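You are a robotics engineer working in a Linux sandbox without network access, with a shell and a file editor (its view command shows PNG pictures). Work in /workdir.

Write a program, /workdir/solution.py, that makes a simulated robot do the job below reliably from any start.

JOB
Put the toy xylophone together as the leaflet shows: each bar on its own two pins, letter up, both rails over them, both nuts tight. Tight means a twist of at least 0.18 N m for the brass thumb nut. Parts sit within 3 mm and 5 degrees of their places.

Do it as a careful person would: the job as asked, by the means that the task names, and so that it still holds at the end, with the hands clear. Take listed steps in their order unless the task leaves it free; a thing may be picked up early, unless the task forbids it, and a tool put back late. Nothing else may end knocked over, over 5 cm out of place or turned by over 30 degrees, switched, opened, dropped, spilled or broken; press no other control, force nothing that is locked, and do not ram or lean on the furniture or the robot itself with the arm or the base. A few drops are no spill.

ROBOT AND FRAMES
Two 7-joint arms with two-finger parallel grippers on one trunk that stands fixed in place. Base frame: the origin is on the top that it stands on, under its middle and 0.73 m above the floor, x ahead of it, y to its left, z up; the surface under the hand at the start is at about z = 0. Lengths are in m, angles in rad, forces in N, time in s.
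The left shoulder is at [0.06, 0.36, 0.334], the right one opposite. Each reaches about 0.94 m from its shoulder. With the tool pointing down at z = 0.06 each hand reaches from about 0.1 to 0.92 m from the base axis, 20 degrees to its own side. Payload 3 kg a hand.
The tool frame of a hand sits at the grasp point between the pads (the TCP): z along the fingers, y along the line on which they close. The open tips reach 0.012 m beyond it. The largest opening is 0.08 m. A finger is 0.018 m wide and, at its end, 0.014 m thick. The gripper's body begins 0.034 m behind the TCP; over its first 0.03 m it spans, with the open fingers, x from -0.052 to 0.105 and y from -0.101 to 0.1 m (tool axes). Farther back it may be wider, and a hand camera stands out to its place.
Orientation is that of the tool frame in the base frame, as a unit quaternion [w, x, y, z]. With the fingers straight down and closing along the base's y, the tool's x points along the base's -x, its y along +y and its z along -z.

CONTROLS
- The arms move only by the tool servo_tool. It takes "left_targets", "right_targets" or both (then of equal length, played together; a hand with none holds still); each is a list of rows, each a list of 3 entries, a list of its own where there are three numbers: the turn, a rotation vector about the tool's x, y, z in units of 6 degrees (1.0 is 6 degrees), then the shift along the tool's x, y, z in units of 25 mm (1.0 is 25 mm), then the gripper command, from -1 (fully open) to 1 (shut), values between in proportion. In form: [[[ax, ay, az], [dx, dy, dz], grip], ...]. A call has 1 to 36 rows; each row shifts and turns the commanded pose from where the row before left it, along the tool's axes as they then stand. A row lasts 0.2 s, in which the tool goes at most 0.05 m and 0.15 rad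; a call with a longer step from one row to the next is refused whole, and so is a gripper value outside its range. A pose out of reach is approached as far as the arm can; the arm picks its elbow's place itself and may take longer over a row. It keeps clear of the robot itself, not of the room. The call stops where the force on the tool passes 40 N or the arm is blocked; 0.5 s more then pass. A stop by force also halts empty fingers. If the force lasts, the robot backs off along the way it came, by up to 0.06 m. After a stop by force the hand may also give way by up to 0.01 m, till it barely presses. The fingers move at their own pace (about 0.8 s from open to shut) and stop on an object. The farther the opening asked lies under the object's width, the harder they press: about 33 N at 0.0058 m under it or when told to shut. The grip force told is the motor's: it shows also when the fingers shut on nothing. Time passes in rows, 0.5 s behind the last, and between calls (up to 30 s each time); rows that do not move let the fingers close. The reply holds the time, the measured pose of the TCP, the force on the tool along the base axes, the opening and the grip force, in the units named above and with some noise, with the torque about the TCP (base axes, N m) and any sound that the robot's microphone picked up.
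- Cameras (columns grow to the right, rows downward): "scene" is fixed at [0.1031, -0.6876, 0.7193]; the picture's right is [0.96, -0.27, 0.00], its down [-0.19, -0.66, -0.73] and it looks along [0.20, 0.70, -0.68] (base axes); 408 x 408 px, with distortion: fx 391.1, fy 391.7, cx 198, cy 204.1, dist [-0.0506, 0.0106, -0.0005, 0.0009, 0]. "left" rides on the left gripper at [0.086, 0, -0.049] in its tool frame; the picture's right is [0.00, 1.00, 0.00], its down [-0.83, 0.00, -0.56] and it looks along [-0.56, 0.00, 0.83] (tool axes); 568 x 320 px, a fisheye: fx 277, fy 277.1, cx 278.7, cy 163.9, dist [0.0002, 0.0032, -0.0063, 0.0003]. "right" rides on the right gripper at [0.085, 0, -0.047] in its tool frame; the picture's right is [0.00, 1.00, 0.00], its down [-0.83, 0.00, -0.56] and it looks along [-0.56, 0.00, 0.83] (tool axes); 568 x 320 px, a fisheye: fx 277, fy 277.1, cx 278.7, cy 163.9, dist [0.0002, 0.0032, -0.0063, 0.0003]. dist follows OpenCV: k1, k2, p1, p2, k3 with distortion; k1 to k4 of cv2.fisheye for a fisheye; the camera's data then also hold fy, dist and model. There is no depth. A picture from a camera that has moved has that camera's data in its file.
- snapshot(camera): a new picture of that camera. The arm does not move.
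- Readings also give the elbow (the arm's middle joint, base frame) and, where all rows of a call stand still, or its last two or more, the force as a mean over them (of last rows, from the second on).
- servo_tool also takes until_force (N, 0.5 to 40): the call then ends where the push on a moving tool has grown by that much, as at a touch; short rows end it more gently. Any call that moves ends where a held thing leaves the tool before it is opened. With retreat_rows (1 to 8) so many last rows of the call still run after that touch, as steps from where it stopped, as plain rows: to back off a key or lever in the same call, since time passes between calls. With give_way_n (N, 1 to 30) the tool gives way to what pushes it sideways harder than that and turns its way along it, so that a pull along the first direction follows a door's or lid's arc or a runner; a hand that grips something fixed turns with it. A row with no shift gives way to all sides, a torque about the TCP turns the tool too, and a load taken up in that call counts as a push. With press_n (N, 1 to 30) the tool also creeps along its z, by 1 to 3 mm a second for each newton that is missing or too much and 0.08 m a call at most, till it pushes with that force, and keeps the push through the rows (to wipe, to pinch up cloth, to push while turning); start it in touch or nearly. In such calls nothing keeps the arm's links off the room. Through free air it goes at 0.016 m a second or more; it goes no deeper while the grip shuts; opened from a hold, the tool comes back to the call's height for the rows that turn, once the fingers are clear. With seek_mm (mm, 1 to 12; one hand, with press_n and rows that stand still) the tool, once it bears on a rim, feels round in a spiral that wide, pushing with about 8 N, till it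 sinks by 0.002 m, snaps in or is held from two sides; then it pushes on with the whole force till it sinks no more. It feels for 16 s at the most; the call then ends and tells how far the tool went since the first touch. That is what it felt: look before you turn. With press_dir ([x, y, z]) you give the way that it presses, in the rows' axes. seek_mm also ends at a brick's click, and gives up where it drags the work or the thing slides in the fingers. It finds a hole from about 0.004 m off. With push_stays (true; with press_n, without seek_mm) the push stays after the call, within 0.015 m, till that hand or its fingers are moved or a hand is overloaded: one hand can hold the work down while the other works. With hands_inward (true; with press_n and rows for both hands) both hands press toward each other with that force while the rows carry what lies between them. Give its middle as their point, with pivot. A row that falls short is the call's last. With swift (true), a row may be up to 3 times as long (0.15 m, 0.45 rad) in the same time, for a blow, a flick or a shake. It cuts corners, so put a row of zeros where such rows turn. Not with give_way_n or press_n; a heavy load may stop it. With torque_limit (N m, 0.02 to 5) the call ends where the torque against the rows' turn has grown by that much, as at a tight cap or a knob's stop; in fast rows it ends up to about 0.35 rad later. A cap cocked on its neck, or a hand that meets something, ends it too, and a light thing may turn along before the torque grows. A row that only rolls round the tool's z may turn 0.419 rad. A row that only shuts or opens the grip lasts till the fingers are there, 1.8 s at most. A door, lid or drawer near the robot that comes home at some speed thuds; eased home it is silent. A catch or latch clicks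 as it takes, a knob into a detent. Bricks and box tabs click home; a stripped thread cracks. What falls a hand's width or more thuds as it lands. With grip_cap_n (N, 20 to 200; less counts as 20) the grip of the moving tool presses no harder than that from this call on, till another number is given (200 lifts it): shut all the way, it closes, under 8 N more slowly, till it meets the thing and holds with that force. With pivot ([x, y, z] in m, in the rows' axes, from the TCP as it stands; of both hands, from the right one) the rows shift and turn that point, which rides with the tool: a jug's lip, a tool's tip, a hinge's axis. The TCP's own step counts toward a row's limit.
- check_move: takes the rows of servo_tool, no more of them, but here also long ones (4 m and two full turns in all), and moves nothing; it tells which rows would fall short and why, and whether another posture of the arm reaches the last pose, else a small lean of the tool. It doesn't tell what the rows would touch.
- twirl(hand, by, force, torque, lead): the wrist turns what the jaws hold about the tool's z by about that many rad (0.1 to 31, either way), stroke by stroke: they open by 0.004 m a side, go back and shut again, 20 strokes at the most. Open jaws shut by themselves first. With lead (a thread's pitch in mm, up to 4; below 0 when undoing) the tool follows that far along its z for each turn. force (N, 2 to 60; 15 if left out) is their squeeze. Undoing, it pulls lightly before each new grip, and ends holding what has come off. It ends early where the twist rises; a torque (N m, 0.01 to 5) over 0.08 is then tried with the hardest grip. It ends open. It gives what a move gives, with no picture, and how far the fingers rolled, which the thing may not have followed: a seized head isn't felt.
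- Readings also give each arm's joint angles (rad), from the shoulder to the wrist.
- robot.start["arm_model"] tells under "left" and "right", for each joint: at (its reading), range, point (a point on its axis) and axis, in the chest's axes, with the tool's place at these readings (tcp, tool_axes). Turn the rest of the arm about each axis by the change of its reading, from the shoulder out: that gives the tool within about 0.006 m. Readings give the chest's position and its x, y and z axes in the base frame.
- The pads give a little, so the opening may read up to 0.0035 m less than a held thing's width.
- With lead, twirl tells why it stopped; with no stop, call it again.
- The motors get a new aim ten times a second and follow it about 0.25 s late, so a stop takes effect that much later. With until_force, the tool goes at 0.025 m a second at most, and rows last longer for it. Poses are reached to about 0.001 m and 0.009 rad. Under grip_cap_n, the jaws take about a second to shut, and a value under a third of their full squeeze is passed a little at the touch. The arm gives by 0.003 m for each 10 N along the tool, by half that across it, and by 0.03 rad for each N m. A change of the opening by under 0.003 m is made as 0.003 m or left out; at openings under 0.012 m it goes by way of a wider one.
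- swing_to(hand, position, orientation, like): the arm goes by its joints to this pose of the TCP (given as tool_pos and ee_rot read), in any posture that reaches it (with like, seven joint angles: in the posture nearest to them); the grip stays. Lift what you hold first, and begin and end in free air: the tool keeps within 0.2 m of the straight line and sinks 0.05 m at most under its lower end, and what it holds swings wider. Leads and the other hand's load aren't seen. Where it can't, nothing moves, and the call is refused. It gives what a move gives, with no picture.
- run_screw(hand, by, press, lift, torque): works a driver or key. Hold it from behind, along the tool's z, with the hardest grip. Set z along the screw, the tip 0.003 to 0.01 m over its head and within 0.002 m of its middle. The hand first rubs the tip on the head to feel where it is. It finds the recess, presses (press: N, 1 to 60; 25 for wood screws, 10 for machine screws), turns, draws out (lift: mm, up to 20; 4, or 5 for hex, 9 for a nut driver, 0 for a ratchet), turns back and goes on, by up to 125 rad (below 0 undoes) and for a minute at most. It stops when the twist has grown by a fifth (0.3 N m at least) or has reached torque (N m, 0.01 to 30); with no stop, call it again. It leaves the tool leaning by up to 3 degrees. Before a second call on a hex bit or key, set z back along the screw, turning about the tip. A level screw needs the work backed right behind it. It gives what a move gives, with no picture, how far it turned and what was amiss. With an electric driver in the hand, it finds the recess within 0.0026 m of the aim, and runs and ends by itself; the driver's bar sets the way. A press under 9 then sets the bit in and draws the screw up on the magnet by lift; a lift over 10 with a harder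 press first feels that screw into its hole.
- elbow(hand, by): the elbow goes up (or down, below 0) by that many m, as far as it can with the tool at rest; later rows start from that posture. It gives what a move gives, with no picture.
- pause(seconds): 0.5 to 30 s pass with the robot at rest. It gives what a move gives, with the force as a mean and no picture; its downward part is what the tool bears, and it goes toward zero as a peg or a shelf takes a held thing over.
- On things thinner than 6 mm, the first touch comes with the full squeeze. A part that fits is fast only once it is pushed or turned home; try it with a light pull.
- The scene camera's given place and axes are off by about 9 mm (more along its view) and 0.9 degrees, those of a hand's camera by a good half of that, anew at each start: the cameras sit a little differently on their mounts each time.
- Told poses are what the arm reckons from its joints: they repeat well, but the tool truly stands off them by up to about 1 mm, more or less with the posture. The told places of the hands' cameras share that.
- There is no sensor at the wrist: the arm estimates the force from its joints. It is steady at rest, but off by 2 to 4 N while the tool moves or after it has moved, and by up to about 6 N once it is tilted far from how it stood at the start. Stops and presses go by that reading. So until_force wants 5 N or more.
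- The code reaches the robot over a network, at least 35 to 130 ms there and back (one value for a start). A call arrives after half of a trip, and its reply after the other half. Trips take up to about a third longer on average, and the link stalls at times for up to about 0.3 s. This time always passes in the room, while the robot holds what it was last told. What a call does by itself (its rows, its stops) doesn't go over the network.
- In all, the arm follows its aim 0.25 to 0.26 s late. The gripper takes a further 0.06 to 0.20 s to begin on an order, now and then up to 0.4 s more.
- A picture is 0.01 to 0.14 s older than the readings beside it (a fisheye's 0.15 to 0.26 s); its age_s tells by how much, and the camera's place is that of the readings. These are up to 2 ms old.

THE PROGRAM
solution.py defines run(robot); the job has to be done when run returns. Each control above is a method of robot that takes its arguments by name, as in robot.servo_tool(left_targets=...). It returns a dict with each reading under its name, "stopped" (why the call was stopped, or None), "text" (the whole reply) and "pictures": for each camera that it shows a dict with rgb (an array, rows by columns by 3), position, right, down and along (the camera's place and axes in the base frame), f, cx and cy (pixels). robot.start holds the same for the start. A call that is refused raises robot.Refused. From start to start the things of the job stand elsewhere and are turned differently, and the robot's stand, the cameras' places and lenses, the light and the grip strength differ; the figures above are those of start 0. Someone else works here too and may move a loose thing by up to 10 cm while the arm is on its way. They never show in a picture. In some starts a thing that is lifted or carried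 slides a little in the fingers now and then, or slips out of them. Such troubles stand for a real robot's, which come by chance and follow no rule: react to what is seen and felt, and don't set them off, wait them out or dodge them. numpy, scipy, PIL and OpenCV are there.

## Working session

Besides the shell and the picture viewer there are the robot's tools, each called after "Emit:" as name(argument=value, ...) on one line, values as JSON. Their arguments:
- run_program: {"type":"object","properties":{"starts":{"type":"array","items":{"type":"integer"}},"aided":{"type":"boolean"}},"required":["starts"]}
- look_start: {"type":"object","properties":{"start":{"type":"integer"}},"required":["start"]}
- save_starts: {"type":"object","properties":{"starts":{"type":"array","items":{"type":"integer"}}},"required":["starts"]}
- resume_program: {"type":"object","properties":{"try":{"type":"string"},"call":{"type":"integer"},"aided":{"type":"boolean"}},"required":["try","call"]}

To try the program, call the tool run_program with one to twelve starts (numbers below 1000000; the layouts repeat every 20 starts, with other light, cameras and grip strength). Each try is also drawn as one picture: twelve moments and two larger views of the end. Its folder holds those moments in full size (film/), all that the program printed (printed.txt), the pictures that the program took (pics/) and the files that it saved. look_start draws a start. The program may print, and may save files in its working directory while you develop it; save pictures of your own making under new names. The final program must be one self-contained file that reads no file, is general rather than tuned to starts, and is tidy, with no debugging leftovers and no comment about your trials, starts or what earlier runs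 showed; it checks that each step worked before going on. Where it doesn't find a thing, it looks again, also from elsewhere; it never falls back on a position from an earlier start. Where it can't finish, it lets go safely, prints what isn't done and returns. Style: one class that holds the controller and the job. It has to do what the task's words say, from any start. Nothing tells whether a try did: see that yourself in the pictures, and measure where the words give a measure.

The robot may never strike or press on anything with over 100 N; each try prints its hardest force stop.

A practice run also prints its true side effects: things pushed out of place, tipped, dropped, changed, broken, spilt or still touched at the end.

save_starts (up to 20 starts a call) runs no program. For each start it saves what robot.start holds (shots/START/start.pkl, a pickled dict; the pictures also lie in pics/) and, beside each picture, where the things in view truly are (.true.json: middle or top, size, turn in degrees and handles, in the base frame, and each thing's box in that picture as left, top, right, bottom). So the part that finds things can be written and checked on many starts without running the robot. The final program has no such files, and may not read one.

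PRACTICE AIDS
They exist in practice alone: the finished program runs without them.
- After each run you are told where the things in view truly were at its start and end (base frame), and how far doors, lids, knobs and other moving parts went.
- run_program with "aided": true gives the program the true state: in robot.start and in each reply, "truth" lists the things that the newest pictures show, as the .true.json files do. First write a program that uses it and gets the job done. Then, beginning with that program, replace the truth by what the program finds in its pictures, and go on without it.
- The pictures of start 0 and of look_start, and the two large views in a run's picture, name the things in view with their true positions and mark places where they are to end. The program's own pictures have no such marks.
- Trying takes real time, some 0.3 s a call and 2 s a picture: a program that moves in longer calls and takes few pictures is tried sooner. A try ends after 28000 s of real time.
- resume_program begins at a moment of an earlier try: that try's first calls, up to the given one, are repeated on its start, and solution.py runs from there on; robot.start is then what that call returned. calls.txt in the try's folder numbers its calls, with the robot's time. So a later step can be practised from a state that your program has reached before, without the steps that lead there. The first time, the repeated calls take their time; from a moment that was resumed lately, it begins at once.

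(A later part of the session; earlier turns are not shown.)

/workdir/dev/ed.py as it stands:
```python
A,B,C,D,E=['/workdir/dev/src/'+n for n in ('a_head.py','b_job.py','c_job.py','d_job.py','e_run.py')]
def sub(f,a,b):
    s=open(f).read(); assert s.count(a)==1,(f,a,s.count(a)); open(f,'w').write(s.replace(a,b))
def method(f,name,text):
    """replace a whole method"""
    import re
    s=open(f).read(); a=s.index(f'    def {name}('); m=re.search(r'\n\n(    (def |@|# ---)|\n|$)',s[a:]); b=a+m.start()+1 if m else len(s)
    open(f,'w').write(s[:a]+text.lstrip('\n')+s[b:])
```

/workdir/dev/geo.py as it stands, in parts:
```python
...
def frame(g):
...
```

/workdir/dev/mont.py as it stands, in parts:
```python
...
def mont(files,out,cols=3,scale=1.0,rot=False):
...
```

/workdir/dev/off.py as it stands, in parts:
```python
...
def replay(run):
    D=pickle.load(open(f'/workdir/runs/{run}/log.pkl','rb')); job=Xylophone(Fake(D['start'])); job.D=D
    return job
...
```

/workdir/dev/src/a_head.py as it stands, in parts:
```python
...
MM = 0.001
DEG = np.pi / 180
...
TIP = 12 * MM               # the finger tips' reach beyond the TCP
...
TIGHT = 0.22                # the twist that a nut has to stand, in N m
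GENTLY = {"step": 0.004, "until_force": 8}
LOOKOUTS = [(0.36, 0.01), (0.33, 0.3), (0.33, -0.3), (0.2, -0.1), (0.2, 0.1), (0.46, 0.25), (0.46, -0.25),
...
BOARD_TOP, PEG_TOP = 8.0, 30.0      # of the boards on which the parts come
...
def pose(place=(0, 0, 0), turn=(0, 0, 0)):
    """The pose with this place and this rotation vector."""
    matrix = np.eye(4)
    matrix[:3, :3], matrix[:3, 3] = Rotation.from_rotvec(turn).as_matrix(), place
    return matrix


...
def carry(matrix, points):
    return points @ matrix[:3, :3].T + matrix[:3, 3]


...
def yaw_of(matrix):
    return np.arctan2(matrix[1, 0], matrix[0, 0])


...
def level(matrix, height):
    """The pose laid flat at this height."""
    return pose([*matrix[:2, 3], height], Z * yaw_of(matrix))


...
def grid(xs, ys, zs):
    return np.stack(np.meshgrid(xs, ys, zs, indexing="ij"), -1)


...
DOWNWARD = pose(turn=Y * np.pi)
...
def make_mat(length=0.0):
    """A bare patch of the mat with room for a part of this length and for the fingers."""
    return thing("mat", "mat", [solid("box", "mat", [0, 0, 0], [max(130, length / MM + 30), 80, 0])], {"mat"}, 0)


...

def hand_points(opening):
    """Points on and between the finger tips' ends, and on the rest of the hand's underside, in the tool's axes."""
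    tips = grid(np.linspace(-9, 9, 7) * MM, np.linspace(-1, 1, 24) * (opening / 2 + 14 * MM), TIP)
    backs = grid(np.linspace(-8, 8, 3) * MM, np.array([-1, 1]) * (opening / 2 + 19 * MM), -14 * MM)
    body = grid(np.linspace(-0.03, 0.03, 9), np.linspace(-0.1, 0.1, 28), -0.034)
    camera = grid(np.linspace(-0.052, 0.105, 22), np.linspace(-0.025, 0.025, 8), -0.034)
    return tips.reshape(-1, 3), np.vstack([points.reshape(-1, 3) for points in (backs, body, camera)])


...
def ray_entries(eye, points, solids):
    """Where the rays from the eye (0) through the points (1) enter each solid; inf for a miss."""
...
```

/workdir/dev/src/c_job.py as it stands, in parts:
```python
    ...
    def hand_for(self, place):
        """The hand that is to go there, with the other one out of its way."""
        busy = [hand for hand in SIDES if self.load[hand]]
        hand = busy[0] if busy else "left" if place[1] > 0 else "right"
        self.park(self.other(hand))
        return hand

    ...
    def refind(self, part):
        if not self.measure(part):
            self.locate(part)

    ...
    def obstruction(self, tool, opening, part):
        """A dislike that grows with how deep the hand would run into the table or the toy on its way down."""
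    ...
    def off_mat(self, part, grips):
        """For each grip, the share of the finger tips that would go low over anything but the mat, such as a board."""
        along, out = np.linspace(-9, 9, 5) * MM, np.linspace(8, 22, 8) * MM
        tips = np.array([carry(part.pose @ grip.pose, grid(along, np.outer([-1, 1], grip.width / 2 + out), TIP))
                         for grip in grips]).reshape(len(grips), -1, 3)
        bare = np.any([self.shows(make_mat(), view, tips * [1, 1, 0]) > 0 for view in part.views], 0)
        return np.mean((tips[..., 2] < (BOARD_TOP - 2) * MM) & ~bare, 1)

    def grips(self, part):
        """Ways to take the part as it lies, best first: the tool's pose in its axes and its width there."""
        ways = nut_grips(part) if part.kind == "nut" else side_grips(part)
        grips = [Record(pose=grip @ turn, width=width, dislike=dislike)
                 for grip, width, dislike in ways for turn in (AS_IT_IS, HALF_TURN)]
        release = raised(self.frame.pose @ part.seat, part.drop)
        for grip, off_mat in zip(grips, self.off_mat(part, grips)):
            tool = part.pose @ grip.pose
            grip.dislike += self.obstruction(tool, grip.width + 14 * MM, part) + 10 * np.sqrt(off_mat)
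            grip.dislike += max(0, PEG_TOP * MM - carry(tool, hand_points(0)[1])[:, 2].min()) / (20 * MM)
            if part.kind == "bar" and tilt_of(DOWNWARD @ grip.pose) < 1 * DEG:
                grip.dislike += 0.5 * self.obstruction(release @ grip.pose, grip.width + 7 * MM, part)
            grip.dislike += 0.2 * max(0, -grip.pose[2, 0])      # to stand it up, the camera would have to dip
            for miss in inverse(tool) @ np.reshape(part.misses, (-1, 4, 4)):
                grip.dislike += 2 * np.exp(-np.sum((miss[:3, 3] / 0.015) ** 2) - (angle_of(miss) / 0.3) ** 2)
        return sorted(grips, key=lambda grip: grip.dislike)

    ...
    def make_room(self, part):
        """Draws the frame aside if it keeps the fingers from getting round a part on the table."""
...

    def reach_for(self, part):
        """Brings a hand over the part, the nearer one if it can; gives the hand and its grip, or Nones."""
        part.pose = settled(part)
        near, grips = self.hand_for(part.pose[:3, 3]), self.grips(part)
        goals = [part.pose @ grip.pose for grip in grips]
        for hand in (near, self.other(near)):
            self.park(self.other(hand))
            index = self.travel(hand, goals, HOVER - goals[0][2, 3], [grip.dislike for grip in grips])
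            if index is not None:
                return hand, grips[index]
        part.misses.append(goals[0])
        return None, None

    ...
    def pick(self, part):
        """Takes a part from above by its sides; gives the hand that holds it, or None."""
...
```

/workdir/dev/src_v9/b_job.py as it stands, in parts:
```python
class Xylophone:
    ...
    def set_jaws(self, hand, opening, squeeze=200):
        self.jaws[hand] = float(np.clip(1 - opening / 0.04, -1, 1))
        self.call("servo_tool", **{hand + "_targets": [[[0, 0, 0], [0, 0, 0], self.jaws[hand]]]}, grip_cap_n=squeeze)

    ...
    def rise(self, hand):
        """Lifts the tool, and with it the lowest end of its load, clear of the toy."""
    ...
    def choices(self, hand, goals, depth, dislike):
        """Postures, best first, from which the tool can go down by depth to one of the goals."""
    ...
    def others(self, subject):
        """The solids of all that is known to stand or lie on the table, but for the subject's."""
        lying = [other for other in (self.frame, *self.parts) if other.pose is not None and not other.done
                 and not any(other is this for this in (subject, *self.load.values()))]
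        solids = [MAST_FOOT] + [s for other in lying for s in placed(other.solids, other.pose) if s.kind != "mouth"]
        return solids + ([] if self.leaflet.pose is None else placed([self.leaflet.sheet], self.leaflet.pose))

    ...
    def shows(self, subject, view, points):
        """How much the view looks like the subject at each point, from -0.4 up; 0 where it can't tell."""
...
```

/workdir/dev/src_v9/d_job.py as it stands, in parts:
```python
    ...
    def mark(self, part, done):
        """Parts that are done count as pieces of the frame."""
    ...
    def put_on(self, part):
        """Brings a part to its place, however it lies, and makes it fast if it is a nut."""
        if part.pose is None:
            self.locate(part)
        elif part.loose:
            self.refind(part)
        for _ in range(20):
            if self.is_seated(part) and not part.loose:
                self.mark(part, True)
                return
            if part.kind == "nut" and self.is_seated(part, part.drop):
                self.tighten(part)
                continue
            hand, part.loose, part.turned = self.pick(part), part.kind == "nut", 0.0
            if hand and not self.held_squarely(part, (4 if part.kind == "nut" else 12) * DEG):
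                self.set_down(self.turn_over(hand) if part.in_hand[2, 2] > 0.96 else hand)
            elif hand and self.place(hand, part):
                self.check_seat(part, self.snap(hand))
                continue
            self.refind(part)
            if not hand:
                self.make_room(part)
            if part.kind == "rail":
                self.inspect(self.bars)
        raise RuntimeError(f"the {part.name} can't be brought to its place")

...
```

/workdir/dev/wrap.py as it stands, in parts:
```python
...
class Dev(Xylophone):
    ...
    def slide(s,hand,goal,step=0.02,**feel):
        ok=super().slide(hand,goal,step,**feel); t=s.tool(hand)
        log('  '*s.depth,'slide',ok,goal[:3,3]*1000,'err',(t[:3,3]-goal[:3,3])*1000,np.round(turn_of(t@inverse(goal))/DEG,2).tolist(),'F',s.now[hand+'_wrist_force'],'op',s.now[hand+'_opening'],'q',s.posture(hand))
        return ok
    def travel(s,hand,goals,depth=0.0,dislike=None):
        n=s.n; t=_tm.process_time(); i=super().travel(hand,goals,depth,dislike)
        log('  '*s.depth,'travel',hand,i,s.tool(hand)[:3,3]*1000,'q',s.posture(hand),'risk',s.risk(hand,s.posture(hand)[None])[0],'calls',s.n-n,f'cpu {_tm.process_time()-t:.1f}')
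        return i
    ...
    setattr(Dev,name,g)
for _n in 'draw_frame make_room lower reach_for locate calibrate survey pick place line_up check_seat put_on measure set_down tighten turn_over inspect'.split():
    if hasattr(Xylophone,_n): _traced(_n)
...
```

```bash
cd /workdir/dev; for r in 038 039 040; do echo "=== $r"; grep -v "fit#\|travel\|>measure\|<measure" ../runs/${r}_start41/out.txt | sed 's/  */ /g' | cut -c1-170 | awk '/TRUTH/{if($0==last)next; last=$0}{print}' | sed -n '1,46p'; done
```

```text
=== 038
 NOTE taken 
 TRUTH [('frame', [0.264, 0.009, 0.035], 0, -88.0), ('bar', [0.288, 0.314, 0.019], 8, -89.0)]
 swing 0 tilt 15 19 19 rot 78 z 0.17 0.16 0.16 dev 0.00 [-0.6 -1.2 1.4 2.8 1. 1.3 1.7] [-0.2 0.1 0.1 -0.2 -0. 0.1 -1.4] [359.3 217.4 161.4] err 0.70
>pick pink bar t=548.9 n=16
 >reach_for pink bar t=548.9 n=16
 swing 0 tilt 30 30 8 rot 69 z 0.12 0.11 0.11 dev 0.01 [-0.8 -1. 1.6 2.8 0.8 1.1 -1.2] [-0.2 -0.2 -0.1 0.1 0.6 0.2 0.5] [332.4 314.6 109.2] err 0.46
 swing 0 tilt 22 22 8 rot 20 z 0.15 0.11 0.11 dev 0.02 [ 1.9 0.6 -1.5 2.5 1.1 1.2 -0.5] [ 0.2 0.5 -0.1 0.4 0.2 0. -0.2] [332.4 314.6 109.2] err 0.18
 slide True [337.9 314.5 57.5] err [-0.5 -0.1 -0.6] [0.18, 0.17, -0.09] F [1.0, -0.3, 1.1] op 0.0383 q [ 1.8 0.5 -1.3 2.9 1.2 0.6 -0.6]
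 slide True [333.1 314.7 23.5] err [ 0.9 0.7 -0.4] [0.18, -0.08, -0.11] F [1.3, -0.8, 0.5] op 0.0383 q [ 1.6 0.6 -1. 2.8 1.4 0.6 -0.8]
 slide True [333.7 314.8 115. ] err [-0.2 0. 0.5] [-0.0, 0.0, 0.0] F [0.9, -0.6, -4.0] op 0.0233 q [ 2.3 0.6 -1.8 2.9 1. 0.8 -0.5]
 TRUTH [('frame', [0.264, 0.009, 0.035], 0, -88.0), ('bar', [0.287, 0.314, 0.111], 8, -89.0)]
<pick left
Traceback (most recent call last):
 File "solution.py", line 1544, in run
 try: main(job)
 ~~~~^^^^^
 File "solution.py", line 1575, in main
 drop(0,0.08,0,0.04)
 ~~~~^^^^^^^^^^^^^^^
 File "solution.py", line 1574, in drop
TypeError: list indices must be integers or slices, not NoneType

=== 039
 NOTE taken 
 TRUTH [('frame', [0.264, 0.009, 0.035], 0, -88.0), ('bar', [0.288, 0.314, 0.019], 8, -89.0)]
 swing 0 tilt 15 19 19 rot 78 z 0.18 0.16 0.16 dev 0.00 [-0.6 -1.2 1.4 2.8 1. 1.3 1.7] [-0.2 0.1 0.1 -0.2 -0. 0.1 -1.4] [359.5 217.6 161.6] err 0.70
>pick pink bar t=550.0 n=16
 >reach_for pink bar t=550.0 n=16
 swing 0 tilt 30 30 8 rot 69 z 0.12 0.11 0.11 dev 0.01 [-0.8 -1. 1.6 2.8 0.8 1.1 -1.2] [-0.2 -0.2 -0.1 0.1 0.6 0.2 0.5] [332.5 314.4 109.2] err 0.47
 swing 0 tilt 22 22 8 rot 20 z 0.15 0.11 0.11 dev 0.02 [ 1.9 0.6 -1.5 2.5 1.1 1.2 -0.5] [ 0.2 0.5 -0.1 0.4 0.2 0. -0.2] [332.5 314.4 109.2] err 0.18
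 slide True [337.5 314.8 57.8] err [-0. 0.1 0.1] [0.07, 0.06, 0.0] F [0.9, 0.3, 0.8] op 0.0383 q [ 1.8 0.5 -1.3 2.9 1.2 0.6 -0.6]
 slide True [333. 315. 23.4] err [-0.4 -0. -0.7] [0.08, 0.1, -0.0] F [1.5, -0.4, 0.6] op 0.0383 q [ 1.6 0.6 -1. 2.8 1.4 0.6 -0.8]
 slide True [332.5 314.9 115. ] err [-0.2 -0.1 0.1] [0.0, -0.0, 0.0] F [0.8, -0.5, -3.3] op 0.0233 q [ 2.3 0.6 -1.8 3. 1. 0.8 -0.5]
 TRUTH [('frame', [0.264, 0.009, 0.035], 0, -88.0), ('bar', [0.288, 0.314, 0.111], 8, -89.0)]
<pick left
 slide True [345.4 -31.3 49. ] err [0.4 0.8 0.4] [-0.02, 0.36, 0.26] F [0.4, 0.2, 2.9] op 0.0233 q [ 2.1 0.8 -1. 2.3 1.2 0.8 -1.4]
 slide True [345.6 -30.4 115. ] err [-1. -1.2 -1.5] [-0.16, -0.16, 0.0] F [2.0, 0.0, 0.5] op 0.0313 q [ 2.2 0.7 -1.2 2.4 1. 0.8 -1.3]
 TRUTH [('frame', [0.264, 0.009, 0.035], 0, -88.0), ('bar', [0.335, 0.015, 0.005], 0, -173.0)]
>rake pink bar t=628.5 n=63
 slide True [340.7 -24.9 41.2] err [-0.6 -0.6 0.3] [0.0, 0.11, -0.23] F [0.8, -0.3, 0.1] op 0.0 q [ 2.1 0.9 -1.1 2.3 1.3 0.8 0.1]
 STOP servo_tool stopped in row 13 (left hand): the force on the tool changed by as much as was asked; the commanded pose now l
 slide False [340.7 -24.9 17.2] err [-0.1 0.2 4.1] [-0.0, -0.0, 0.34] F [0.9, -0.8, 2.1] op 0.0 q [ 2.1 0.9 -1. 2.3 1.3 0.7 0.1]
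 STOP servo_tool stopped in row 3 (left hand): the force on the tool passed its limit at 40 N (the readings are from after the 
 slide False [375.6 -24.7 21.3] err [-30.6 -1.1 -0.2] [-0.0, 0.11, -0.11] F [-1.1, -0.3, 3.5] op 0.0001 q [ 2.1 0.9 -1. 2.3 1.3 0.7 0.1]
 slide True [345. -25.8 115. ] err [-0.2 1.1 -0.1] [0.0, -0.0, -0.0] F [2.1, -1.1, -1.7] op 0.0 q [ 2.3 0.7 -1.3 2.4 1. 0.8 0.2]
<rake None
 TRUTH [('frame', [0.264, 0.009, 0.035], 0, -88.0), ('bar', [0.336, 0.015, 0.005], 0, -173.0)]
>rake pink bar t=669.4 n=82
 slide True [341.3 -24.9 41.1] err [ 0.4 -0.1 -0.3] [0.11, 0.11, -0.23] F [0.1, -1.5, -0.2] op 0.0 q [ 2.1 0.9 -1.1 2.3 1.3 0.8 0.1]
 STOP servo_tool stopped in row 12 (left hand): the force on the tool changed by as much as was asked; the commanded pose now l
 slide False [341.3 -24.9 17.1] err [ 0.9 -0.1 4.2] [0.0, -0.11, -0.34] F [0.7, -2.2, -0.7] op 0.0 q [ 2.1 0.9 -1. 2.3 1.3 0.7 0.1]
 STOP servo_tool stopped in row 3 (left hand): the force on the tool passed its limit at 40 N (the readings are from after the 
 slide False [377.2 -25. 21.3] err [-32.5 -0.5 -0.3] [0.0, 0.11, -0.0] F [-0.4, -0.7, -1.0] op 0.0 q [ 2.1 0.9 -1. 2.3 1.3 0.7 0.1]
 slide True [344.7 -25.5 115. ] err [-0.8 0.2 0.2] [0.0, 0.0, 0.0] F [1.7, 0.5, -1.6] op 0.0 q [ 2.3 0.7 -1.3 2.4 1.1 0.8 0.2]
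<rake None
>pick pink bar t=727.8 n=112
 >reach_for pink bar t=727.8 n=112
 slide True [341.9 -28.1 49.7] err [ 0.6 -0.6 1.7] [0.15, 0.08, -0.09] F [-0.7, -1.2, 5.4] op 0.037 q [ 2.1 0.9 -1.1 2.3 1.2 0.8 -1.3]
 MOVED blue tone bar (array([ 0.3, -0. , 0. ]), -88.0) [0.266, -0.044, 0.04] -88.0 7
 STOP servo_tool stopped in row 2 (left hand): the force on the tool changed by as much as was asked; the commanded pose now li
 slide False [342.3 -27.9 15. ] err [ 1. -0.9 36.5] [0.33, 0.1, -0.11] F [0.2, -0.8, 2.5] op 0.0368 q [ 2.1 0.9 -1.1 2.3 1.2 0.8 -1.3]
 slide True [343.3 -28.8 115. ] err [-1.6 1.1 -0.2] [-0.15, -0.17, -0.0] F [-0.3, -1.0, -2.8] op 0.037 q [ 2.3 0.8 -1.3 2.4 1.1 0.8 -1.2]
<pick None
Traceback (most recent call last):
 File "solution.py", line 1544, in run
 try: main(job)
 ~~~~^^^^^
 File "solution.py", line 1579, in main
 drop(0,0.078,-50,0.04)
=== 040
 NOTE taken 
 TRUTH [('frame', [0.264, 0.009, 0.035], 0, -88.0), ('bar', [0.288, 0.314, 0.019], 8, -89.0)]
 swing 0 tilt 15 19 19 rot 78 z 0.17 0.16 0.16 dev 0.00 [-0.6 -1.2 1.4 2.8 1. 1.3 1.7] [-0.2 0.1 0.1 -0.2 -0. 0.1 -1.4] [359.2 217.5 161.4] err 0.70
>pick pink bar t=549.2 n=16
 >reach_for pink bar t=549.2 n=16
 swing 0 tilt 30 30 8 rot 69 z 0.12 0.11 0.11 dev 0.01 [-0.8 -1. 1.6 2.8 0.8 1.1 -1.2] [-0.2 -0.2 -0.1 0.1 0.5 0.2 0.5] [332.5 314.6 109.3] err 0.46
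 swing 0 tilt 23 23 8 rot 20 z 0.15 0.11 0.11 dev 0.02 [ 1.9 0.6 -1.5 2.5 1.1 1.2 -0.5] [ 0.2 0.5 -0.1 0.4 0.2 0. -0.2] [332.5 314.6 109.3] err 0.18
 slide True [337.5 314.7 57.9] err [ 0.5 -0.3 0.1] [0.07, 0.14, 0.01] F [1.2, 0.8, 0.2] op 0.0383 q [ 1.8 0.5 -1.3 2.9 1.2 0.6 -0.6]
 slide True [333. 314.7 23.8] err [ 0.5 1.2 -0.5] [-0.04, 0.03, 0.02] F [1.3, -0.5, 1.0] op 0.0383 q [ 1.6 0.6 -1. 2.8 1.4 0.6 -0.8]
 slide True [332.4 315.9 115. ] err [ 0.4 -0.3 -0.8] [0.11, 0.0, -0.01] F [1.2, -0.3, -1.5] op 0.0233 q [ 2.3 0.6 -1.8 3. 1. 0.8 -0.5]
 TRUTH [('frame', [0.264, 0.009, 0.035], 0, -88.0), ('bar', [0.288, 0.314, 0.11], 8, -88.0)]
<pick left
 slide True [345.5 -30.8 49.6] err [ 0.2 -0.4 0.3] [0.21, -0.07, 0.23] F [0.7, -0.1, 1.4] op 0.0233 q [ 2.1 0.8 -1. 2.3 1.2 0.8 -1.4]
 slide True [346. -31.1 115. ] err [-1.2 0.5 -0.3] [-0.16, -0.0, -0.0] F [0.6, -0.5, -1.3] op 0.0313 q [ 2.3 0.7 -1.3 2.4 1. 0.8 -1.3]
 TRUTH [('frame', [0.264, 0.009, 0.035], 0, -88.0), ('bar', [0.344, 0.012, 0.005], 0, -179.0)]
>rake pink bar t=627.6 n=63
 slide True [346.2 -28.3 41.3] err [0.1 0.4 0.1] [-0.23, 0.11, 0.23] F [0.6, -0.3, -0.3] op 0.0 q [ 2.1 0.9 -1.1 2.3 1.3 0.8 0.1]
 STOP servo_tool stopped in row 13 (left hand): the force on the tool changed by as much as was asked; the commanded pose now l
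 slide False [346.2 -28.3 17.3] err [-0.5 -0.5 3.7] [-0.23, 0.11, 0.11] F [0.9, -0.7, 1.8] op 0.0 q [ 2.1 0.9 -1. 2.3 1.3 0.7 0.1]
 slide True [345.7 -28.8 19.5] err [0.1 0. 1.5] [0.0, -0.11, 0.11] F [0.5, -0.4, 4.3] op 0.0 q [ 2.1 0.9 -1. 2.3 1.3 0.7 0.1]
 slide True [380.8 -28.8 21. ] err [ 1.3 0.4 -0.2] [-0.0, -0.0, -0.0] F [1.4, -0.1, 3.5] op 0.0 q [ 2. 0.9 -1. 2.2 1.3 0.8 0.1]
 slide True [382.1 -28.4 115. ] err [-1.6 0. -1. ] [0.34, 0.0, -0.11] F [0.3, 0.7, -2.0] op 0.0 q [ 2.1 0.8 -1.2 2.3 1.1 0.9 0.2]
<rake None
 MOVED pink tone bar (array([0.3, 0. , 0. ]), -179.0) [0.358, 0.011, 0.005] -178.0 0
 TRUTH [('frame', [0.264, 0.009, 0.035], 0, -88.0), ('bar', [0.358, 0.011, 0.005], 0, -178.0)]
>rake pink bar t=672.0 n=83
 slide True [359.9 -15.6 41.1] err [ 0.4 0.6 -0. ] [0.27, -0.19, -0.08] F [0.5, 0.1, 1.3] op 0.0 q [ 2.1 0.9 -1.1 2.3 1.3 0.8 0.4]
 STOP servo_tool stopped in row 12 (left hand): the force on the tool changed by as much as was asked; the commanded pose now l
 slide False [359.9 -15.6 17.1] err [ 0.6 -0.4 4.1] [-0.21, -0.15, -0.08] F [1.6, 0.6, 1.2] op 0.0 q [ 2. 0.9 -1. 2.3 1.3 0.7 0.4]
 slide True [360.5 -16. 19.7] err [-0.9 -0.1 1.5] [0.0, 0.0, 0.0] F [2.0, 1.1, 3.5] op 0.0 q [ 2. 0.9 -1. 2.3 1.3 0.7 0.4]
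 STOP servo_tool stopped in row 7 (left hand): the force on the tool changed by as much as was asked; the commanded pose now li
 slide False [392.5 -4.1 21.2] err [-18.6 -6.7 -0.1] [0.0, 0.0, 0.0] F [1.3, -0.3, 4.9] op 0.0 q [ 2. 0.9 -1. 2.3 1.3 0.7 0.4]
 slide True [373.9 -10.8 115. ] err [-0.7 -0.2 -2.1] [-0.11, -0.02, -0.11] F [-0.3, 0.0, -2.8] op 0.0 q [ 2.2 0.7 -1.2 2.4 1. 0.8 0.5]
<rake None
 MOVED pink tone bar (array([0.4, 0. , 0. ]), -178.0) [0.366, 0.013, 0.005] -178.0 0
 TRUTH [('frame', [0.264, 0.009, 0.035], 0, -88.0), ('bar', [0.366, 0.013, 0.005], 0, -178.0)]
>pick pink bar t=727.9 n=113
 >reach_for pink bar t=727.9 n=113
 slide True [368.7 -29.7 49.6] err [ 0.1 -0.2 -1. ] [0.01, 0.16, -0.13] F [-0.2, -1.4, 0.5] op 0.037 q [ 2.1 0.9 -1.1 2.3 1.2 0.8 -1.4]
 slide True [368.6 -29.5 14.8] err [ 1. -0.1 0.3] [-0.16, -0.17, 0.31] F [1.4, -0.7, 2.6] op 0.0369 q [ 2. 0.9 -0.9 2.2 1.3 0.7 -1.5]
 slide True [369.5 -29.6 115. ] err [-1.5 -0.2 0.1] [-0.0, -0.0, -0.0] F [1.7, -1.3, -1.5] op 0.023 q [ 2.2 0.7 -1.2 2.3 1. 0.8 -1.3]
 TRUTH [('frame', [0.264, 0.009, 0.035], 0, -88.0), ('bar', [0.366, 0.013, 0.104], 0, -177.0)]
<pick left
 slide True [351.2 -31.3 47.2] err [-0.5 1.2 0.9] [-0.09, -0.69, 0.08] F [1.4, 0.3, 3.1] op 0.023 q [ 1.5 1. -0.9 1.9 1.1 1.7 -1.5]
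 slide True [350.6 -30.2 115. ] err [ 0.8 0.1 -0.5] [0.14, 0.51, -0.07] F [2.6, -0.1, -3.1] op 0.031 q [ 1.6 0.8 -1. 1.9 1. 1.8 -1.4]
 TRUTH [('frame', [0.264, 0.009, 0.035], 0, -88.0), ('bar', [0.336, 0.013, 0.005], 0, 173.0)]
```

```bash
cd /workdir/dev; python3 - <<'E'
from ed import *
sub(A,'''GENTLY = {''','''BESIDE = np.linspace(8, 22, 8) * MM     # how far from a part's side an open finger's tip comes down
GENTLY = {''')
method(C,'off_mat','''    def on_boards(self, part, points):
        """Which points near the part are lower than a board's top where its last views show no bare mat."""
        bare = np.any([self.shows(make_mat(), view, points * [1, 1, 0]) > 0 for view in part.views], 0)
        return (points[..., 2] < (BOARD_TOP - 2) * MM) & ~bare
''')
sub(C,'''        for grip, off_mat in zip(grips, self.off_mat(part, grips)):
            tool = part.pose @ grip.pose
            grip.dislike += self.obstruction(tool, grip.width + 14 * MM, part) + 10 * np.sqrt(off_mat)
''','''        tips = [carry(part.pose @ grip.pose, strips(np.linspace(-9, 9, 5) * MM, grip.width, TIP)) for grip in grips]
        for grip, on_boards in zip(grips, self.on_boards(part, np.array(tips))):
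            tool = part.pose @ grip.pose
            grip.dislike += self.obstruction(tool, grip.width + 14 * MM, part) + 10 * np.sqrt(on_boards.mean())
''')
sub(A,'''BESIDE = np.linspace(8, 22, 8) * MM     # how far from a part's side an open finger's tip comes down
''','')
sub(A,'''def hand_points(opening):''','''def strips(xs, width, z):
    """Points, by x and by side, where the open finger tips come down on either side of a thing so wide."""
    return grid(xs, np.outer([-1, 1], width / 2 + np.linspace(8, 22, 8) * MM), z).reshape(len(xs), 2, -1, 3)


def hand_points(opening):''')
sub(C,'''    def reach_for(self, part):''','''    def nudge(self, part):
        """Pushes a part that lies close along a board's edge slantwise away from it, by one end; True if it did."""
        flat, half = level(part.pose, 0), part.solids[0].half
        beside = carry(flat, strips(np.linspace(-0.04, 0.04, 7), 2 * half[1], 0))
        hemmed = self.on_boards(part, beside).any(-1).all(0)
        if part.kind == "nut" or part.pose[2, 3] > BOARD_TOP * MM or hemmed.sum() != 1:
            return False
        free, ways = 1 if hemmed[0] else -1, []
        for end, turn in product((-1, 1), np.arange(4) * np.pi / 2):
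            behind = [end * (half[0] + 18 * MM), free * (16 * MM - half[1]), 2.5 * MM + TIP]
            start = flat @ pose(behind, Z * turn) @ DOWNWARD
            goal = pose(flat[:3, :3] @ [-end * 0.033, free * 0.027, 0]) @ start
            dislike = self.obstruction(start, 0, part) + self.obstruction(goal, 0, part)
            if dislike < 4:
                dislike += 3 * self.on_boards(part, carry(start, hand_points(0)[0])).mean()
                ways.append(Record(start=start, goal=goal, dislike=dislike))
        hand = self.hand_for(flat[:3, 3])
        index = self.travel(hand, [way.start for way in ways], 0.1, [way.dislike for way in ways]) if ways else None
        if index is None:
            return False
        self.set_jaws(hand, 0)
        pushed = self.slide(hand, ways[index].start, **GENTLY)
        if pushed:
            self.slide(hand, ways[index].goal, **GENTLY)
        self.rise(hand)
        self.set_jaws(hand, 0.04)
        return pushed

    def reach_for(self, part):''')
sub(D,'''            if not hand:
                self.make_room(part)
''','''            if not hand and self.nudge(part):
                self.refind(part)
            elif not hand:
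                self.make_room(part)
''')
E
sed -i "s/for _n in 'draw_frame/for _n in 'nudge draw_frame/" wrap.py
grep -n "def carry" -A3 src/a_head.py
cat > t45.py <<'E'
from off import *
job=replay('048_start116'); D=job.D; job.mount=D['mount']; job.leaflet.pose=D['leaflet']
f=[f for f in D['fits'] if f['name']=='pink bar' and len(f['views'])==3]
f=max(f[:40],key=lambda f:f['support']); job.frame.pose=f['frame']
for b in job.bars[:7]: b.pose=job.frame.pose@b.seat; job.mark(b,True)
pink=job.bars[7]; pink.pose=f['after']; pink.views=[D['views'][i] for i in f['views']]; print(pink.pose[:3,3],f['views'])
job.hand_for=lambda s:'left'
def tr(hand,goals,depth,dislike):
    for g,d in zip(goals,dislike): print(g[:3,3]*1000,round(yaw_of(g)/DEG),round(d,2))
    c=job.choices(hand,goals,depth,dislike); print([(x.index,round(x.cost,1)) for x in c[:3]])
job.travel=tr
print(job.nudge(pink)); print([(round(g.pose[0,3]*1000),round(g.dislike,1)) for g in job.grips(pink)][:8])
E
python3 t45.py
cat > m15.py <<'E'
RESUME='045_start116'
def main(job):
    job.frame.pose=job.frame.home=job.D['frame']; job.leaflet.pose=job.D['leaflet']; job.cap=640
    for b in job.bars[:7]: b.pose=job.frame.pose@b.seat; job.mark(b,True)
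    bar=job.bars[7]; bar.pose=pose([0.40,0.17,0.02]); bar.home=pose([0.292,0.326,0.016]); job.watch='pink'
    job.refind(bar); print(bar.pose[:3,3],yaw_of(bar.pose)/DEG,job.nudge(bar)); job.refind(bar); print(bar.pose[:3,3],yaw_of(bar.pose)/DEG); print(job.pick(bar))
E
./mk.sh m15.py
```

```text
76:def carry(matrix, points):
77-    return points @ matrix[:3, :3].T + matrix[:3, 3]
78-
79-
[0.41 0.18 0.  ] [10, 11, 12]
[340.81 174.61  14.5 ] 178 0.2
[340.81 174.61  14.5 ] -92 0.19
[340.81 174.61  14.5 ] -2 0.2
[340.81 174.61  14.5 ] 88 0.0
[(np.int64(3), np.float64(1.4)), (np.int64(3), np.float64(1.4)), (np.int64(3), np.float64(1.4))]
False
[(-43, np.float64(8.4)), (-43, np.float64(8.4)), (-12, np.float64(10.1)), (-12, np.float64(10.1)), (-19, np.float64(11.4)), (-19, np.float64(11.4)), (-26, np.float64(11.8)), (-26, np.float64(11.8))]
```

Emit:
resume_program(try="045_start116", call=357, aided=true)

```text
start 116: the program ran to its end; ended at 566 s after 37 calls; force stops 0; side effects: none; picture: runs/049_start116/film.png
truly, at the start (base frame, m): xylophone frame middle [0.295, 0.009, 0.035], turned -170.0 degrees; blue tone bar middle [0.292, 0.225, 0.021], turned -90.0 degrees; red tone bar middle [0.292, 0.275, 0.021], turned -90.0 degrees; pink tone bar middle [0.292, 0.325, 0.021], turned -90.0 degrees; yellow tone bar middle [0.292, 0.375, 0.021], turned -90.0 degrees; keeper rail middle [0.35, 0.425, 0.021], turned 0.0 degrees; green tone bar middle [0.287, -0.226, 0.021], turned -90.0 degrees; purple tone bar middle [0.287, -0.276, 0.021], turned -90.0 degrees; orange tone bar middle [0.287, -0.326, 0.021], turned -90.0 degrees; teal tone bar middle [0.286, -0.376, 0.021], turned -90.0 degrees; keeper rail middle [0.344, -0.427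, 0.021], turned 0.0 degrees; brass thumb nut middle [0.483, 0.279, 0.017], turned 41.0 degrees; brass thumb nut middle [0.432, -0.254, 0.017], turned 108.0 degrees; xylophone leaflet middle [0.62, -0.006, 0.133], turned -90.0 degrees; pale parts board middle [0.339, -0.327, 0.01], turned -90.0 degrees; window sash middle [0.852, -0.042, 0.685], turned to 0.0 degrees (shut 0.0, open 80.0)
truly, at the end (base frame, m): xylophone frame middle [0.295, 0.009, 0.035], turned -170.0 degrees; blue tone bar middle [0.242, -0.001, 0.036], turned -170.0 degrees; red tone bar middle [0.413, 0.028, 0.036], turned -170.0 degrees; pink tone bar middle [0.434, 0.175, 0.005], turned 97.0 degrees; yellow tone bar middle [0.348, 0.017, 0.036], turned -170.0 degrees; keeper rail middle [0.35, 0.425, 0.021], turned 0.0 degrees; green tone bar middle [0.315, 0.013, 0.036], turned -170.0 degrees; purple tone bar middle [0.21, -0.006, 0.036], turned -170.0 degrees; orange tone bar middle [0.38, 0.023, 0.036], turned -170.0 degrees; teal tone bar middle [0.275, 0.005, 0.036], turned -170.0 degrees; keeper rail middle [0.344, -0.427, 0.021], turned 0.0 degrees; brass thumb nut middle [0.483, 0.279, 0.017], turned 41.0 degrees; brass thumb nut middle [0.432, -0.254, 0.017], turned 108.0 degrees; dark parts board middle [0.345, 0.325, 0.01], turned -90.0 degrees; xylophone leaflet middle [0.62, -0.006, 0.133], turned -90.0 degrees; pale parts board middle [0.339, -0.327, 0.01], turned -90.0 degrees
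truly, parts that move: window sash turns from 0 (shut) to 80 (open) degrees: 0 at the start, 0 to 0 on the way, 0 at the end
[0.4 0.2 0. ] 178.29657362067965 True
[0.4 0.2 0. ] -172.82659728958478
None
done: ['red', 'orange', 'yellow', 'green', 'teal', 'blue', 'purple'] t 566.5 calls 37 pics 8 cpu 13 ['bar 24mm 9deg']
```

```bash
cd /workdir/dev; r=$(ls -d ../runs/*_start116 | tail -1); grep -v "fit#" $r/out.txt | sed 's/  */ /g' | cut -c1-200 | grep -v "travel" | awk '/TRUTH/{if($0==last)next; last=$0}{print}' | head -50
```

```text
>measure pink bar t=498.6 n=0
 NOTE heard thud
 TRUTH [('frame', [0.295, 0.009, 0.035], 0, -170.0), ('bar', [0.41, 0.176, 0.005], 0, 88.0)]
<measure True
>nudge pink bar t=510.2 n=9
 slide True [341.3 174.9 14.5] err [ 0.1 -0.1 -0.4] [-0.16, 0.16, -0.08] F [0.2, 0.8, 0.1] op 0.0 q [-1.1 -0.9 2. 2.7 1.7 0.8 -2.1]
 slide True [373.5 146.9 14.5] err [-0.5 0.4 -0. ] [-0.08, 0.24, -0.08] F [1.0, 0.8, -1.8] op 0.0 q [-1.1 -0.9 2.1 2.6 1.6 0.8 -2. ]
 slide True [373. 147.3 115. ] err [-0.2 0.6 -0.1] [-0.08, -0.08, 0.0] F [0.1, 2.5, -0.3] op 0.0 q [-0.8 -0.8 1.6 2.7 1.2 0.9 -1.8]
<nudge True
>measure pink bar t=530.1 n=15
 MOVED pink tone bar (array([0.4, 0.2, 0. ]), 88.0) [0.434, 0.175, 0.005] 97.0 0
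 TRUTH [('frame', [0.295, 0.009, 0.035], 0, -170.0), ('bar', [0.434, 0.175, 0.005], 0, 97.0)]
<measure True
>pick pink bar t=544.7 n=25
 >reach_for pink bar t=544.7 n=25
 slide True [477.2 180.8 49.8] err [-0. -0.3 0.9] [-0.22, -0.19, 0.14] F [0.3, 1.2, -0.6] op 0.0371 q [-1.4 -1.1 1.9 2.4 1.4 1. -0.4]
 STOP servo_tool stopped in row 9 (left hand): the force on the tool changed by as much as was asked; the commanded pose now li
 slide False [477.4 181.1 14.9] err [0.1 0. 5.5] [0.24, -0.01, 0.04] F [-0.1, 1.5, -0.5] op 0.0371 q [-1.4 -1.1 2. 2.4 1.5 0.9 -0.4]
 slide True [477.5 181.1 22.4] err [ 0. 0. -0.] [-0.11, -0.01, 0.0] F [-0.2, 1.6, -1.7] op 0.0371 q [-1.4 -1.1 2. 2.4 1.5 0.9 -0.4]
 STOP servo_tool stopped in row 2 (left hand): the force on the tool changed by as much as was asked; the commanded pose now li
 slide False [477.4 181.1 14.9] err [-0.1 -0.3 5.3] [0.24, -0.01, 0.04] F [-0.6, 1.2, -0.6] op 0.0281 q [-1.4 -1.1 2. 2.4 1.5 0.9 -0.4]
 slide True [477.3 180.8 115. ] err [-0.2 0.9 0.1] [-0.11, -0.01, 0.0] F [-0.6, 0.8, 0.4] op 0.0281 q [-1.3 -1. 1.7 2.4 1.3 1. -0.3]
<pick None
```

```bash
cd /workdir/dev; python3 - <<'E'
import cv2,glob
from mont import mont
f=sorted(glob.glob('/workdir/runs/049_start116/pics/*.png'),key=lambda p:int(p.split('/')[-1].split('_')[0]))[-8:]
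ims=[]
for p in f:
    im=cv2.imread(p); cv2.putText(im,p.split('/')[-1],(5,16),0,0.5,(0,255,255),1); ims.append(im)
mont(ims,'/tmp/a.png',3,1)
E
grep -n "def finger_solids" -A9 src/a_head.py
```

```text
204:def finger_solids(opening):
205-    reach = opening / MM / 2
206-    return [solid("box", "dark", [0, side * (reach + out), z], size) for side in (-1, 1)
207-            for out, z, size in ((8.5, 1, [22, 20, 26]), (20, -27, [30, 40, 36]))]
208-
209-
210-def shows_no_holes(part):
211-    """Whether this is a rail on its edge: its holes are then lost in the shade of its sides."""
212-    return part.kind == "rail" and abs(part.pose[2, 1]) > 0.7
213-
```

View /tmp/a.png

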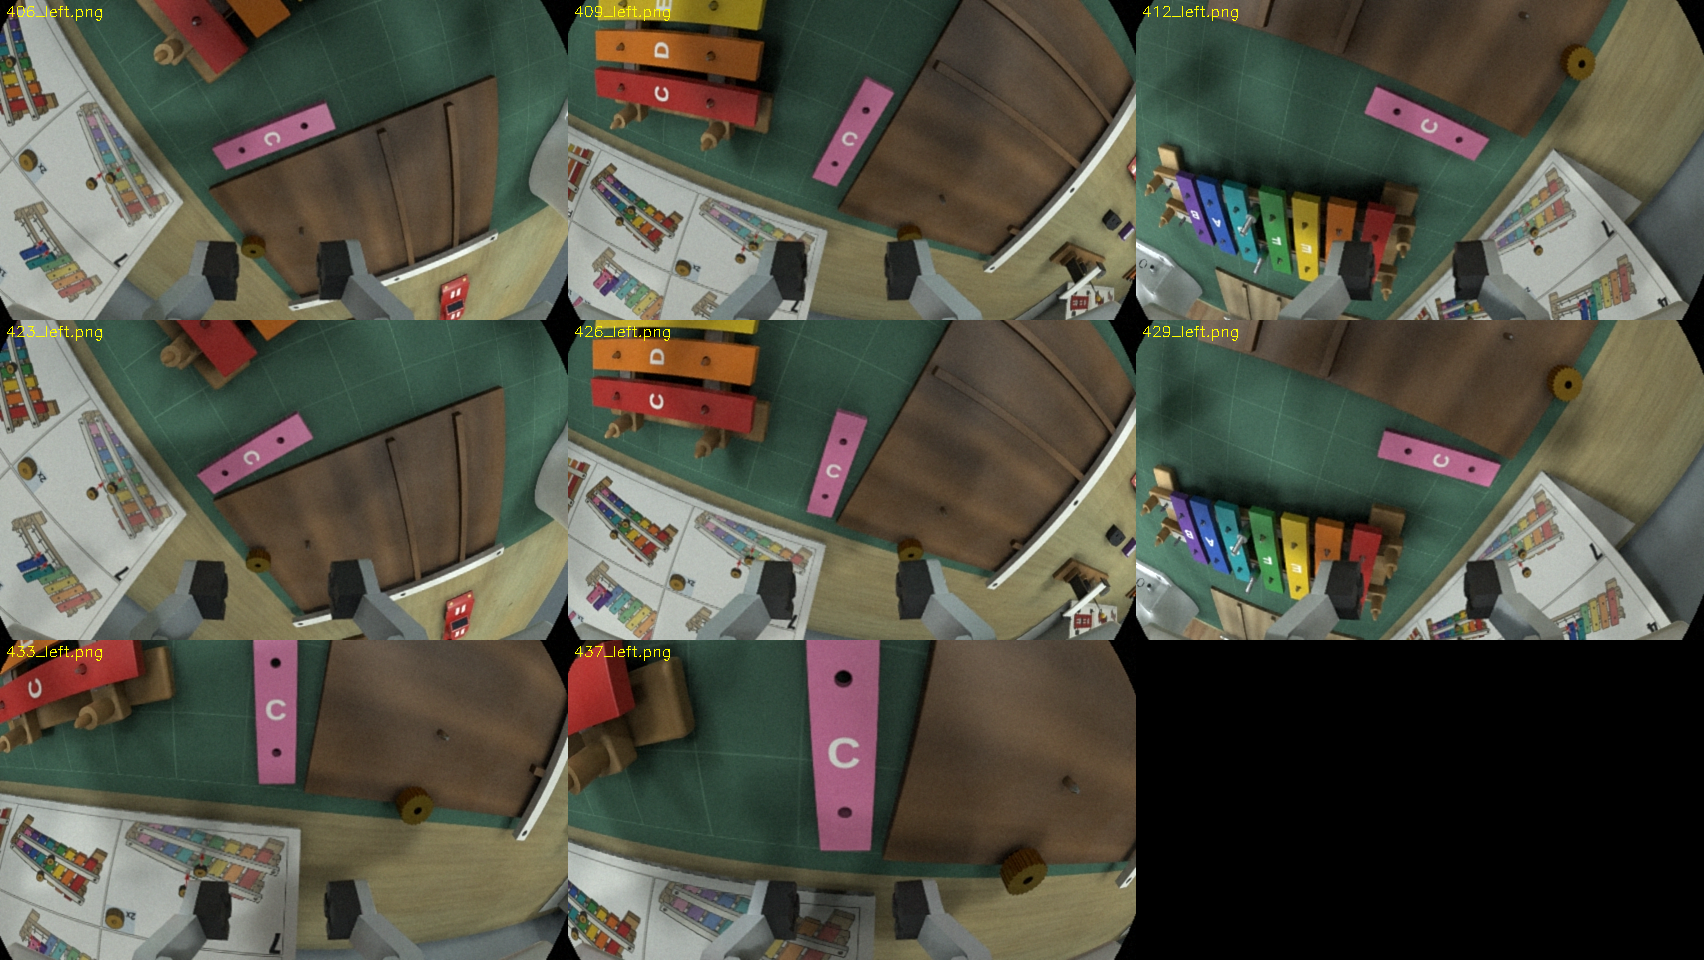

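```bash
cd /workdir/dev; python3 - <<'E'
from ed import *
method(C,'nudge','''    def nudge(self, part):
        """Pushes a part that lies close along a board's edge slantwise away from it, by one end; True if it did.

        The pads' sides take the end along better than the fingers' backs do.
        """
        flat, half = level(part.pose, 0), part.solids[0].half
        hemmed = self.on_boards(part, carry(flat, strips(np.linspace(-0.04, 0.04, 7), 2 * half[1], 0))).any(-1).all(0)
        if part.kind == "nut" or part.pose[2, 3] > BOARD_TOP * MM or hemmed.sum() != 1:
            return False
        free, ways = 1 if hemmed[0] else -1, []
        for end, quarters in product((-1, 1), range(4)):
            behind = [end * (half[0] + (13, 18)[quarters % 2] * MM), free * (16 * MM - half[1]), 2.5 * MM + TIP]
            start = flat @ pose(behind, Z * quarters * np.pi / 2) @ DOWNWARD
            goal = pose(flat[:3, :3] @ [-end * 0.034, free * 0.021, 0]) @ start
            ahead = carry(flat, np.array([[-end * (half[0] + 0.03), 0, 0.005]]))
            dislike = self.obstruction(start, 0, part) + self.obstruction(goal, 0, part)
            if dislike < 4 and np.isinf(ray_entries(ahead[0] + Z, ahead, self.others(part))).all():
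                dislike += 2 * (quarters % 2) + 3 * self.on_boards(part, carry(start, hand_points(0)[0])).mean()
                ways.append(Record(start=start, goal=goal, dislike=dislike))
        hand = self.hand_for(flat[:3, 3])
        index = self.travel(hand, [way.start for way in ways], 0.1, [way.dislike for way in ways]) if ways else None
        if index is None:
            return False
        self.set_jaws(hand, 0)
        pushed = self.slide(hand, ways[index].start, **GENTLY)
        if pushed:
            self.slide(hand, ways[index].goal, **GENTLY)
        self.rise(hand)
        self.set_jaws(hand, 0.04)
        return pushed
''')
E
python3 t45.py; grep -n "def ray_entries" -A24 src/a_head.py
cat > m15.py <<'E'
RESUME='045_start116'
def main(job):
    job.frame.pose=job.frame.home=job.D['frame']; job.leaflet.pose=job.D['leaflet']; job.cap=800
    for b in job.bars[:7]: b.pose=job.frame.pose@b.seat; job.mark(b,True)
    bar=job.bars[7]; bar.pose=pose([0.40,0.17,0.02]); bar.home=pose([0.292,0.326,0.016]); job.watch='pink'
    job.refind(bar); print(job.nudge(bar)); job.refind(bar); job.put_on(bar)
E
./mk.sh m15.py
```

```text
[0.41 0.18 0.  ] [10, 11, 12]
[345.81 174.45  14.5 ] 178 0.2
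[340.81 174.61  14.5 ] -92 2.19
[345.81 174.45  14.5 ] -2 0.2
[340.81 174.61  14.5 ] 88 2.0
[(np.int64(0), np.float64(1.5)), (np.int64(0), np.float64(1.5)), (np.int64(0), np.float64(1.5))]
False
[(-43, np.float64(8.4)), (-43, np.float64(8.4)), (-12, np.float64(10.1)), (-12, np.float64(10.1)), (-19, np.float64(11.4)), (-19, np.float64(11.4)), (-26, np.float64(11.8)), (-26, np.float64(11.8))]
337:def ray_entries(eye, points, solids):
338-    """Where the rays from the eye (0) through the points (1) enter each solid; inf for a miss."""
339-    poses, half = np.array([s.pose for s in solids]), np.array([s.half for s in solids])[:, None]
340-    start = (eye - poses[:, None, :3, 3]) @ poses[:, :3, :3]
341-    way = (points - eye) @ poses[:, :3, :3] + 1e-12
342-    first, last = np.sort([(-half - start) / way, (half - start) / way], 0)
343-    first, last = first.max(2), last.min(2)
344-    rods = np.array([s.kind in ("rod", "drum") for s in solids])
345-    start, way = start[rods, :, :2], way[rods, :, :2]
346-    speed = np.sum(way ** 2, 2)
347-    nearest = -np.sum(start * way, 2) / speed
348-    inside = nearest ** 2 - (np.sum(start ** 2, 2) - half[rods, :, 0] ** 2) / speed
349-    inside = np.sqrt(np.maximum(inside, 0))
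350-    first[rods] = np.maximum(first[rods], nearest - inside)
351-    last[rods] = np.minimum(last[rods], nearest + inside)
352-    return np.where((first < last) & (last > 0), first, np.inf)
353-
354-
355-# ---------------------------------------------------------------- pictures
356-
357-def pixels(lens, points):
358-    """The fisheye's pixels of points given in the camera's axes."""
359-    radius = np.hypot(points[..., 0], points[..., 1]) + 1e-12
360-    angle = np.arctan2(radius, points[..., 2])
361-    scale = angle * np.polyval([*lens["dist"][::-1], 1], angle ** 2) / radius
```

Emit:
resume_program(try="045_start116", call=357, aided=true)

```text
start 116: the program ran to its end; ended at 697 s after 116 calls; force stops 0; side effects: none; picture: runs/050_start116/film.png
truly, at the start (base frame, m): xylophone frame middle [0.295, 0.009, 0.035], turned -170.0 degrees; blue tone bar middle [0.292, 0.225, 0.021], turned -90.0 degrees; red tone bar middle [0.292, 0.275, 0.021], turned -90.0 degrees; pink tone bar middle [0.292, 0.325, 0.021], turned -90.0 degrees; yellow tone bar middle [0.292, 0.375, 0.021], turned -90.0 degrees; keeper rail middle [0.35, 0.425, 0.021], turned 0.0 degrees; green tone bar middle [0.287, -0.226, 0.021], turned -90.0 degrees; purple tone bar middle [0.287, -0.276, 0.021], turned -90.0 degrees; orange tone bar middle [0.287, -0.326, 0.021], turned -90.0 degrees; teal tone bar middle [0.286, -0.376, 0.021], turned -90.0 degrees; keeper rail middle [0.344, -0.427, 0.021], turned 0.0 degrees; brass thumb nut middle [0.483, 0.279, 0.017], turned 41.0 degrees; brass thumb nut middle [0.432, -0.254, 0.017], turned 108.0 degrees; xylophone leaflet middle [0.62, -0.006, 0.133], turned -90.0 degrees; pale parts board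 middle [0.339, -0.327, 0.01], turned -90.0 degrees; window sash middle [0.852, -0.042, 0.685], turned to 0.0 degrees (shut 0.0, open 80.0)
truly, at the end (base frame, m): xylophone frame middle [0.298, -0.017, 0.035], turned -168.0 degrees; blue tone bar middle [0.245, -0.029, 0.036], turned -167.0 degrees; red tone bar middle [0.415, 0.008, 0.036], turned -168.0 degrees; pink tone bar middle [0.182, -0.042, 0.036], turned -168.0 degrees; yellow tone bar middle [0.351, -0.006, 0.036], turned -168.0 degrees; keeper rail middle [0.35, 0.425, 0.021], turned 0.0 degrees; green tone bar middle [0.318, -0.012, 0.036], turned -168.0 degrees; purple tone bar middle [0.213, -0.035, 0.036], turned -168.0 degrees; orange tone bar middle [0.382, 0.001, 0.036], turned -168.0 degrees; teal tone bar middle [0.278, -0.021, 0.036], turned -168.0 degrees; keeper rail middle [0.344, -0.427, 0.021], turned 0.0 degrees; brass thumb nut middle [0.483, 0.279, 0.017], turned 41.0 degrees; brass thumb nut middle [0.432, -0.254, 0.017], turned 108.0 degrees; pale parts board middle [0.339, -0.327, 0.01], turned -90.0 degrees; xylophone leaflet middle [0.62, -0.006, 0.133], turned -90.0 degrees
truly, parts that move: window sash turns from 0 (shut) to 80 (open) degrees: 0 at the start, 0 to 0 on the way, 0 at the end
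True
done: ['red', 'orange', 'yellow', 'green', 'teal', 'blue', 'purple', 'pink'] t 697.3 calls 116 pics 25 cpu 38 ['bar 29mm 6deg', 'frame 26mm 2deg']
```

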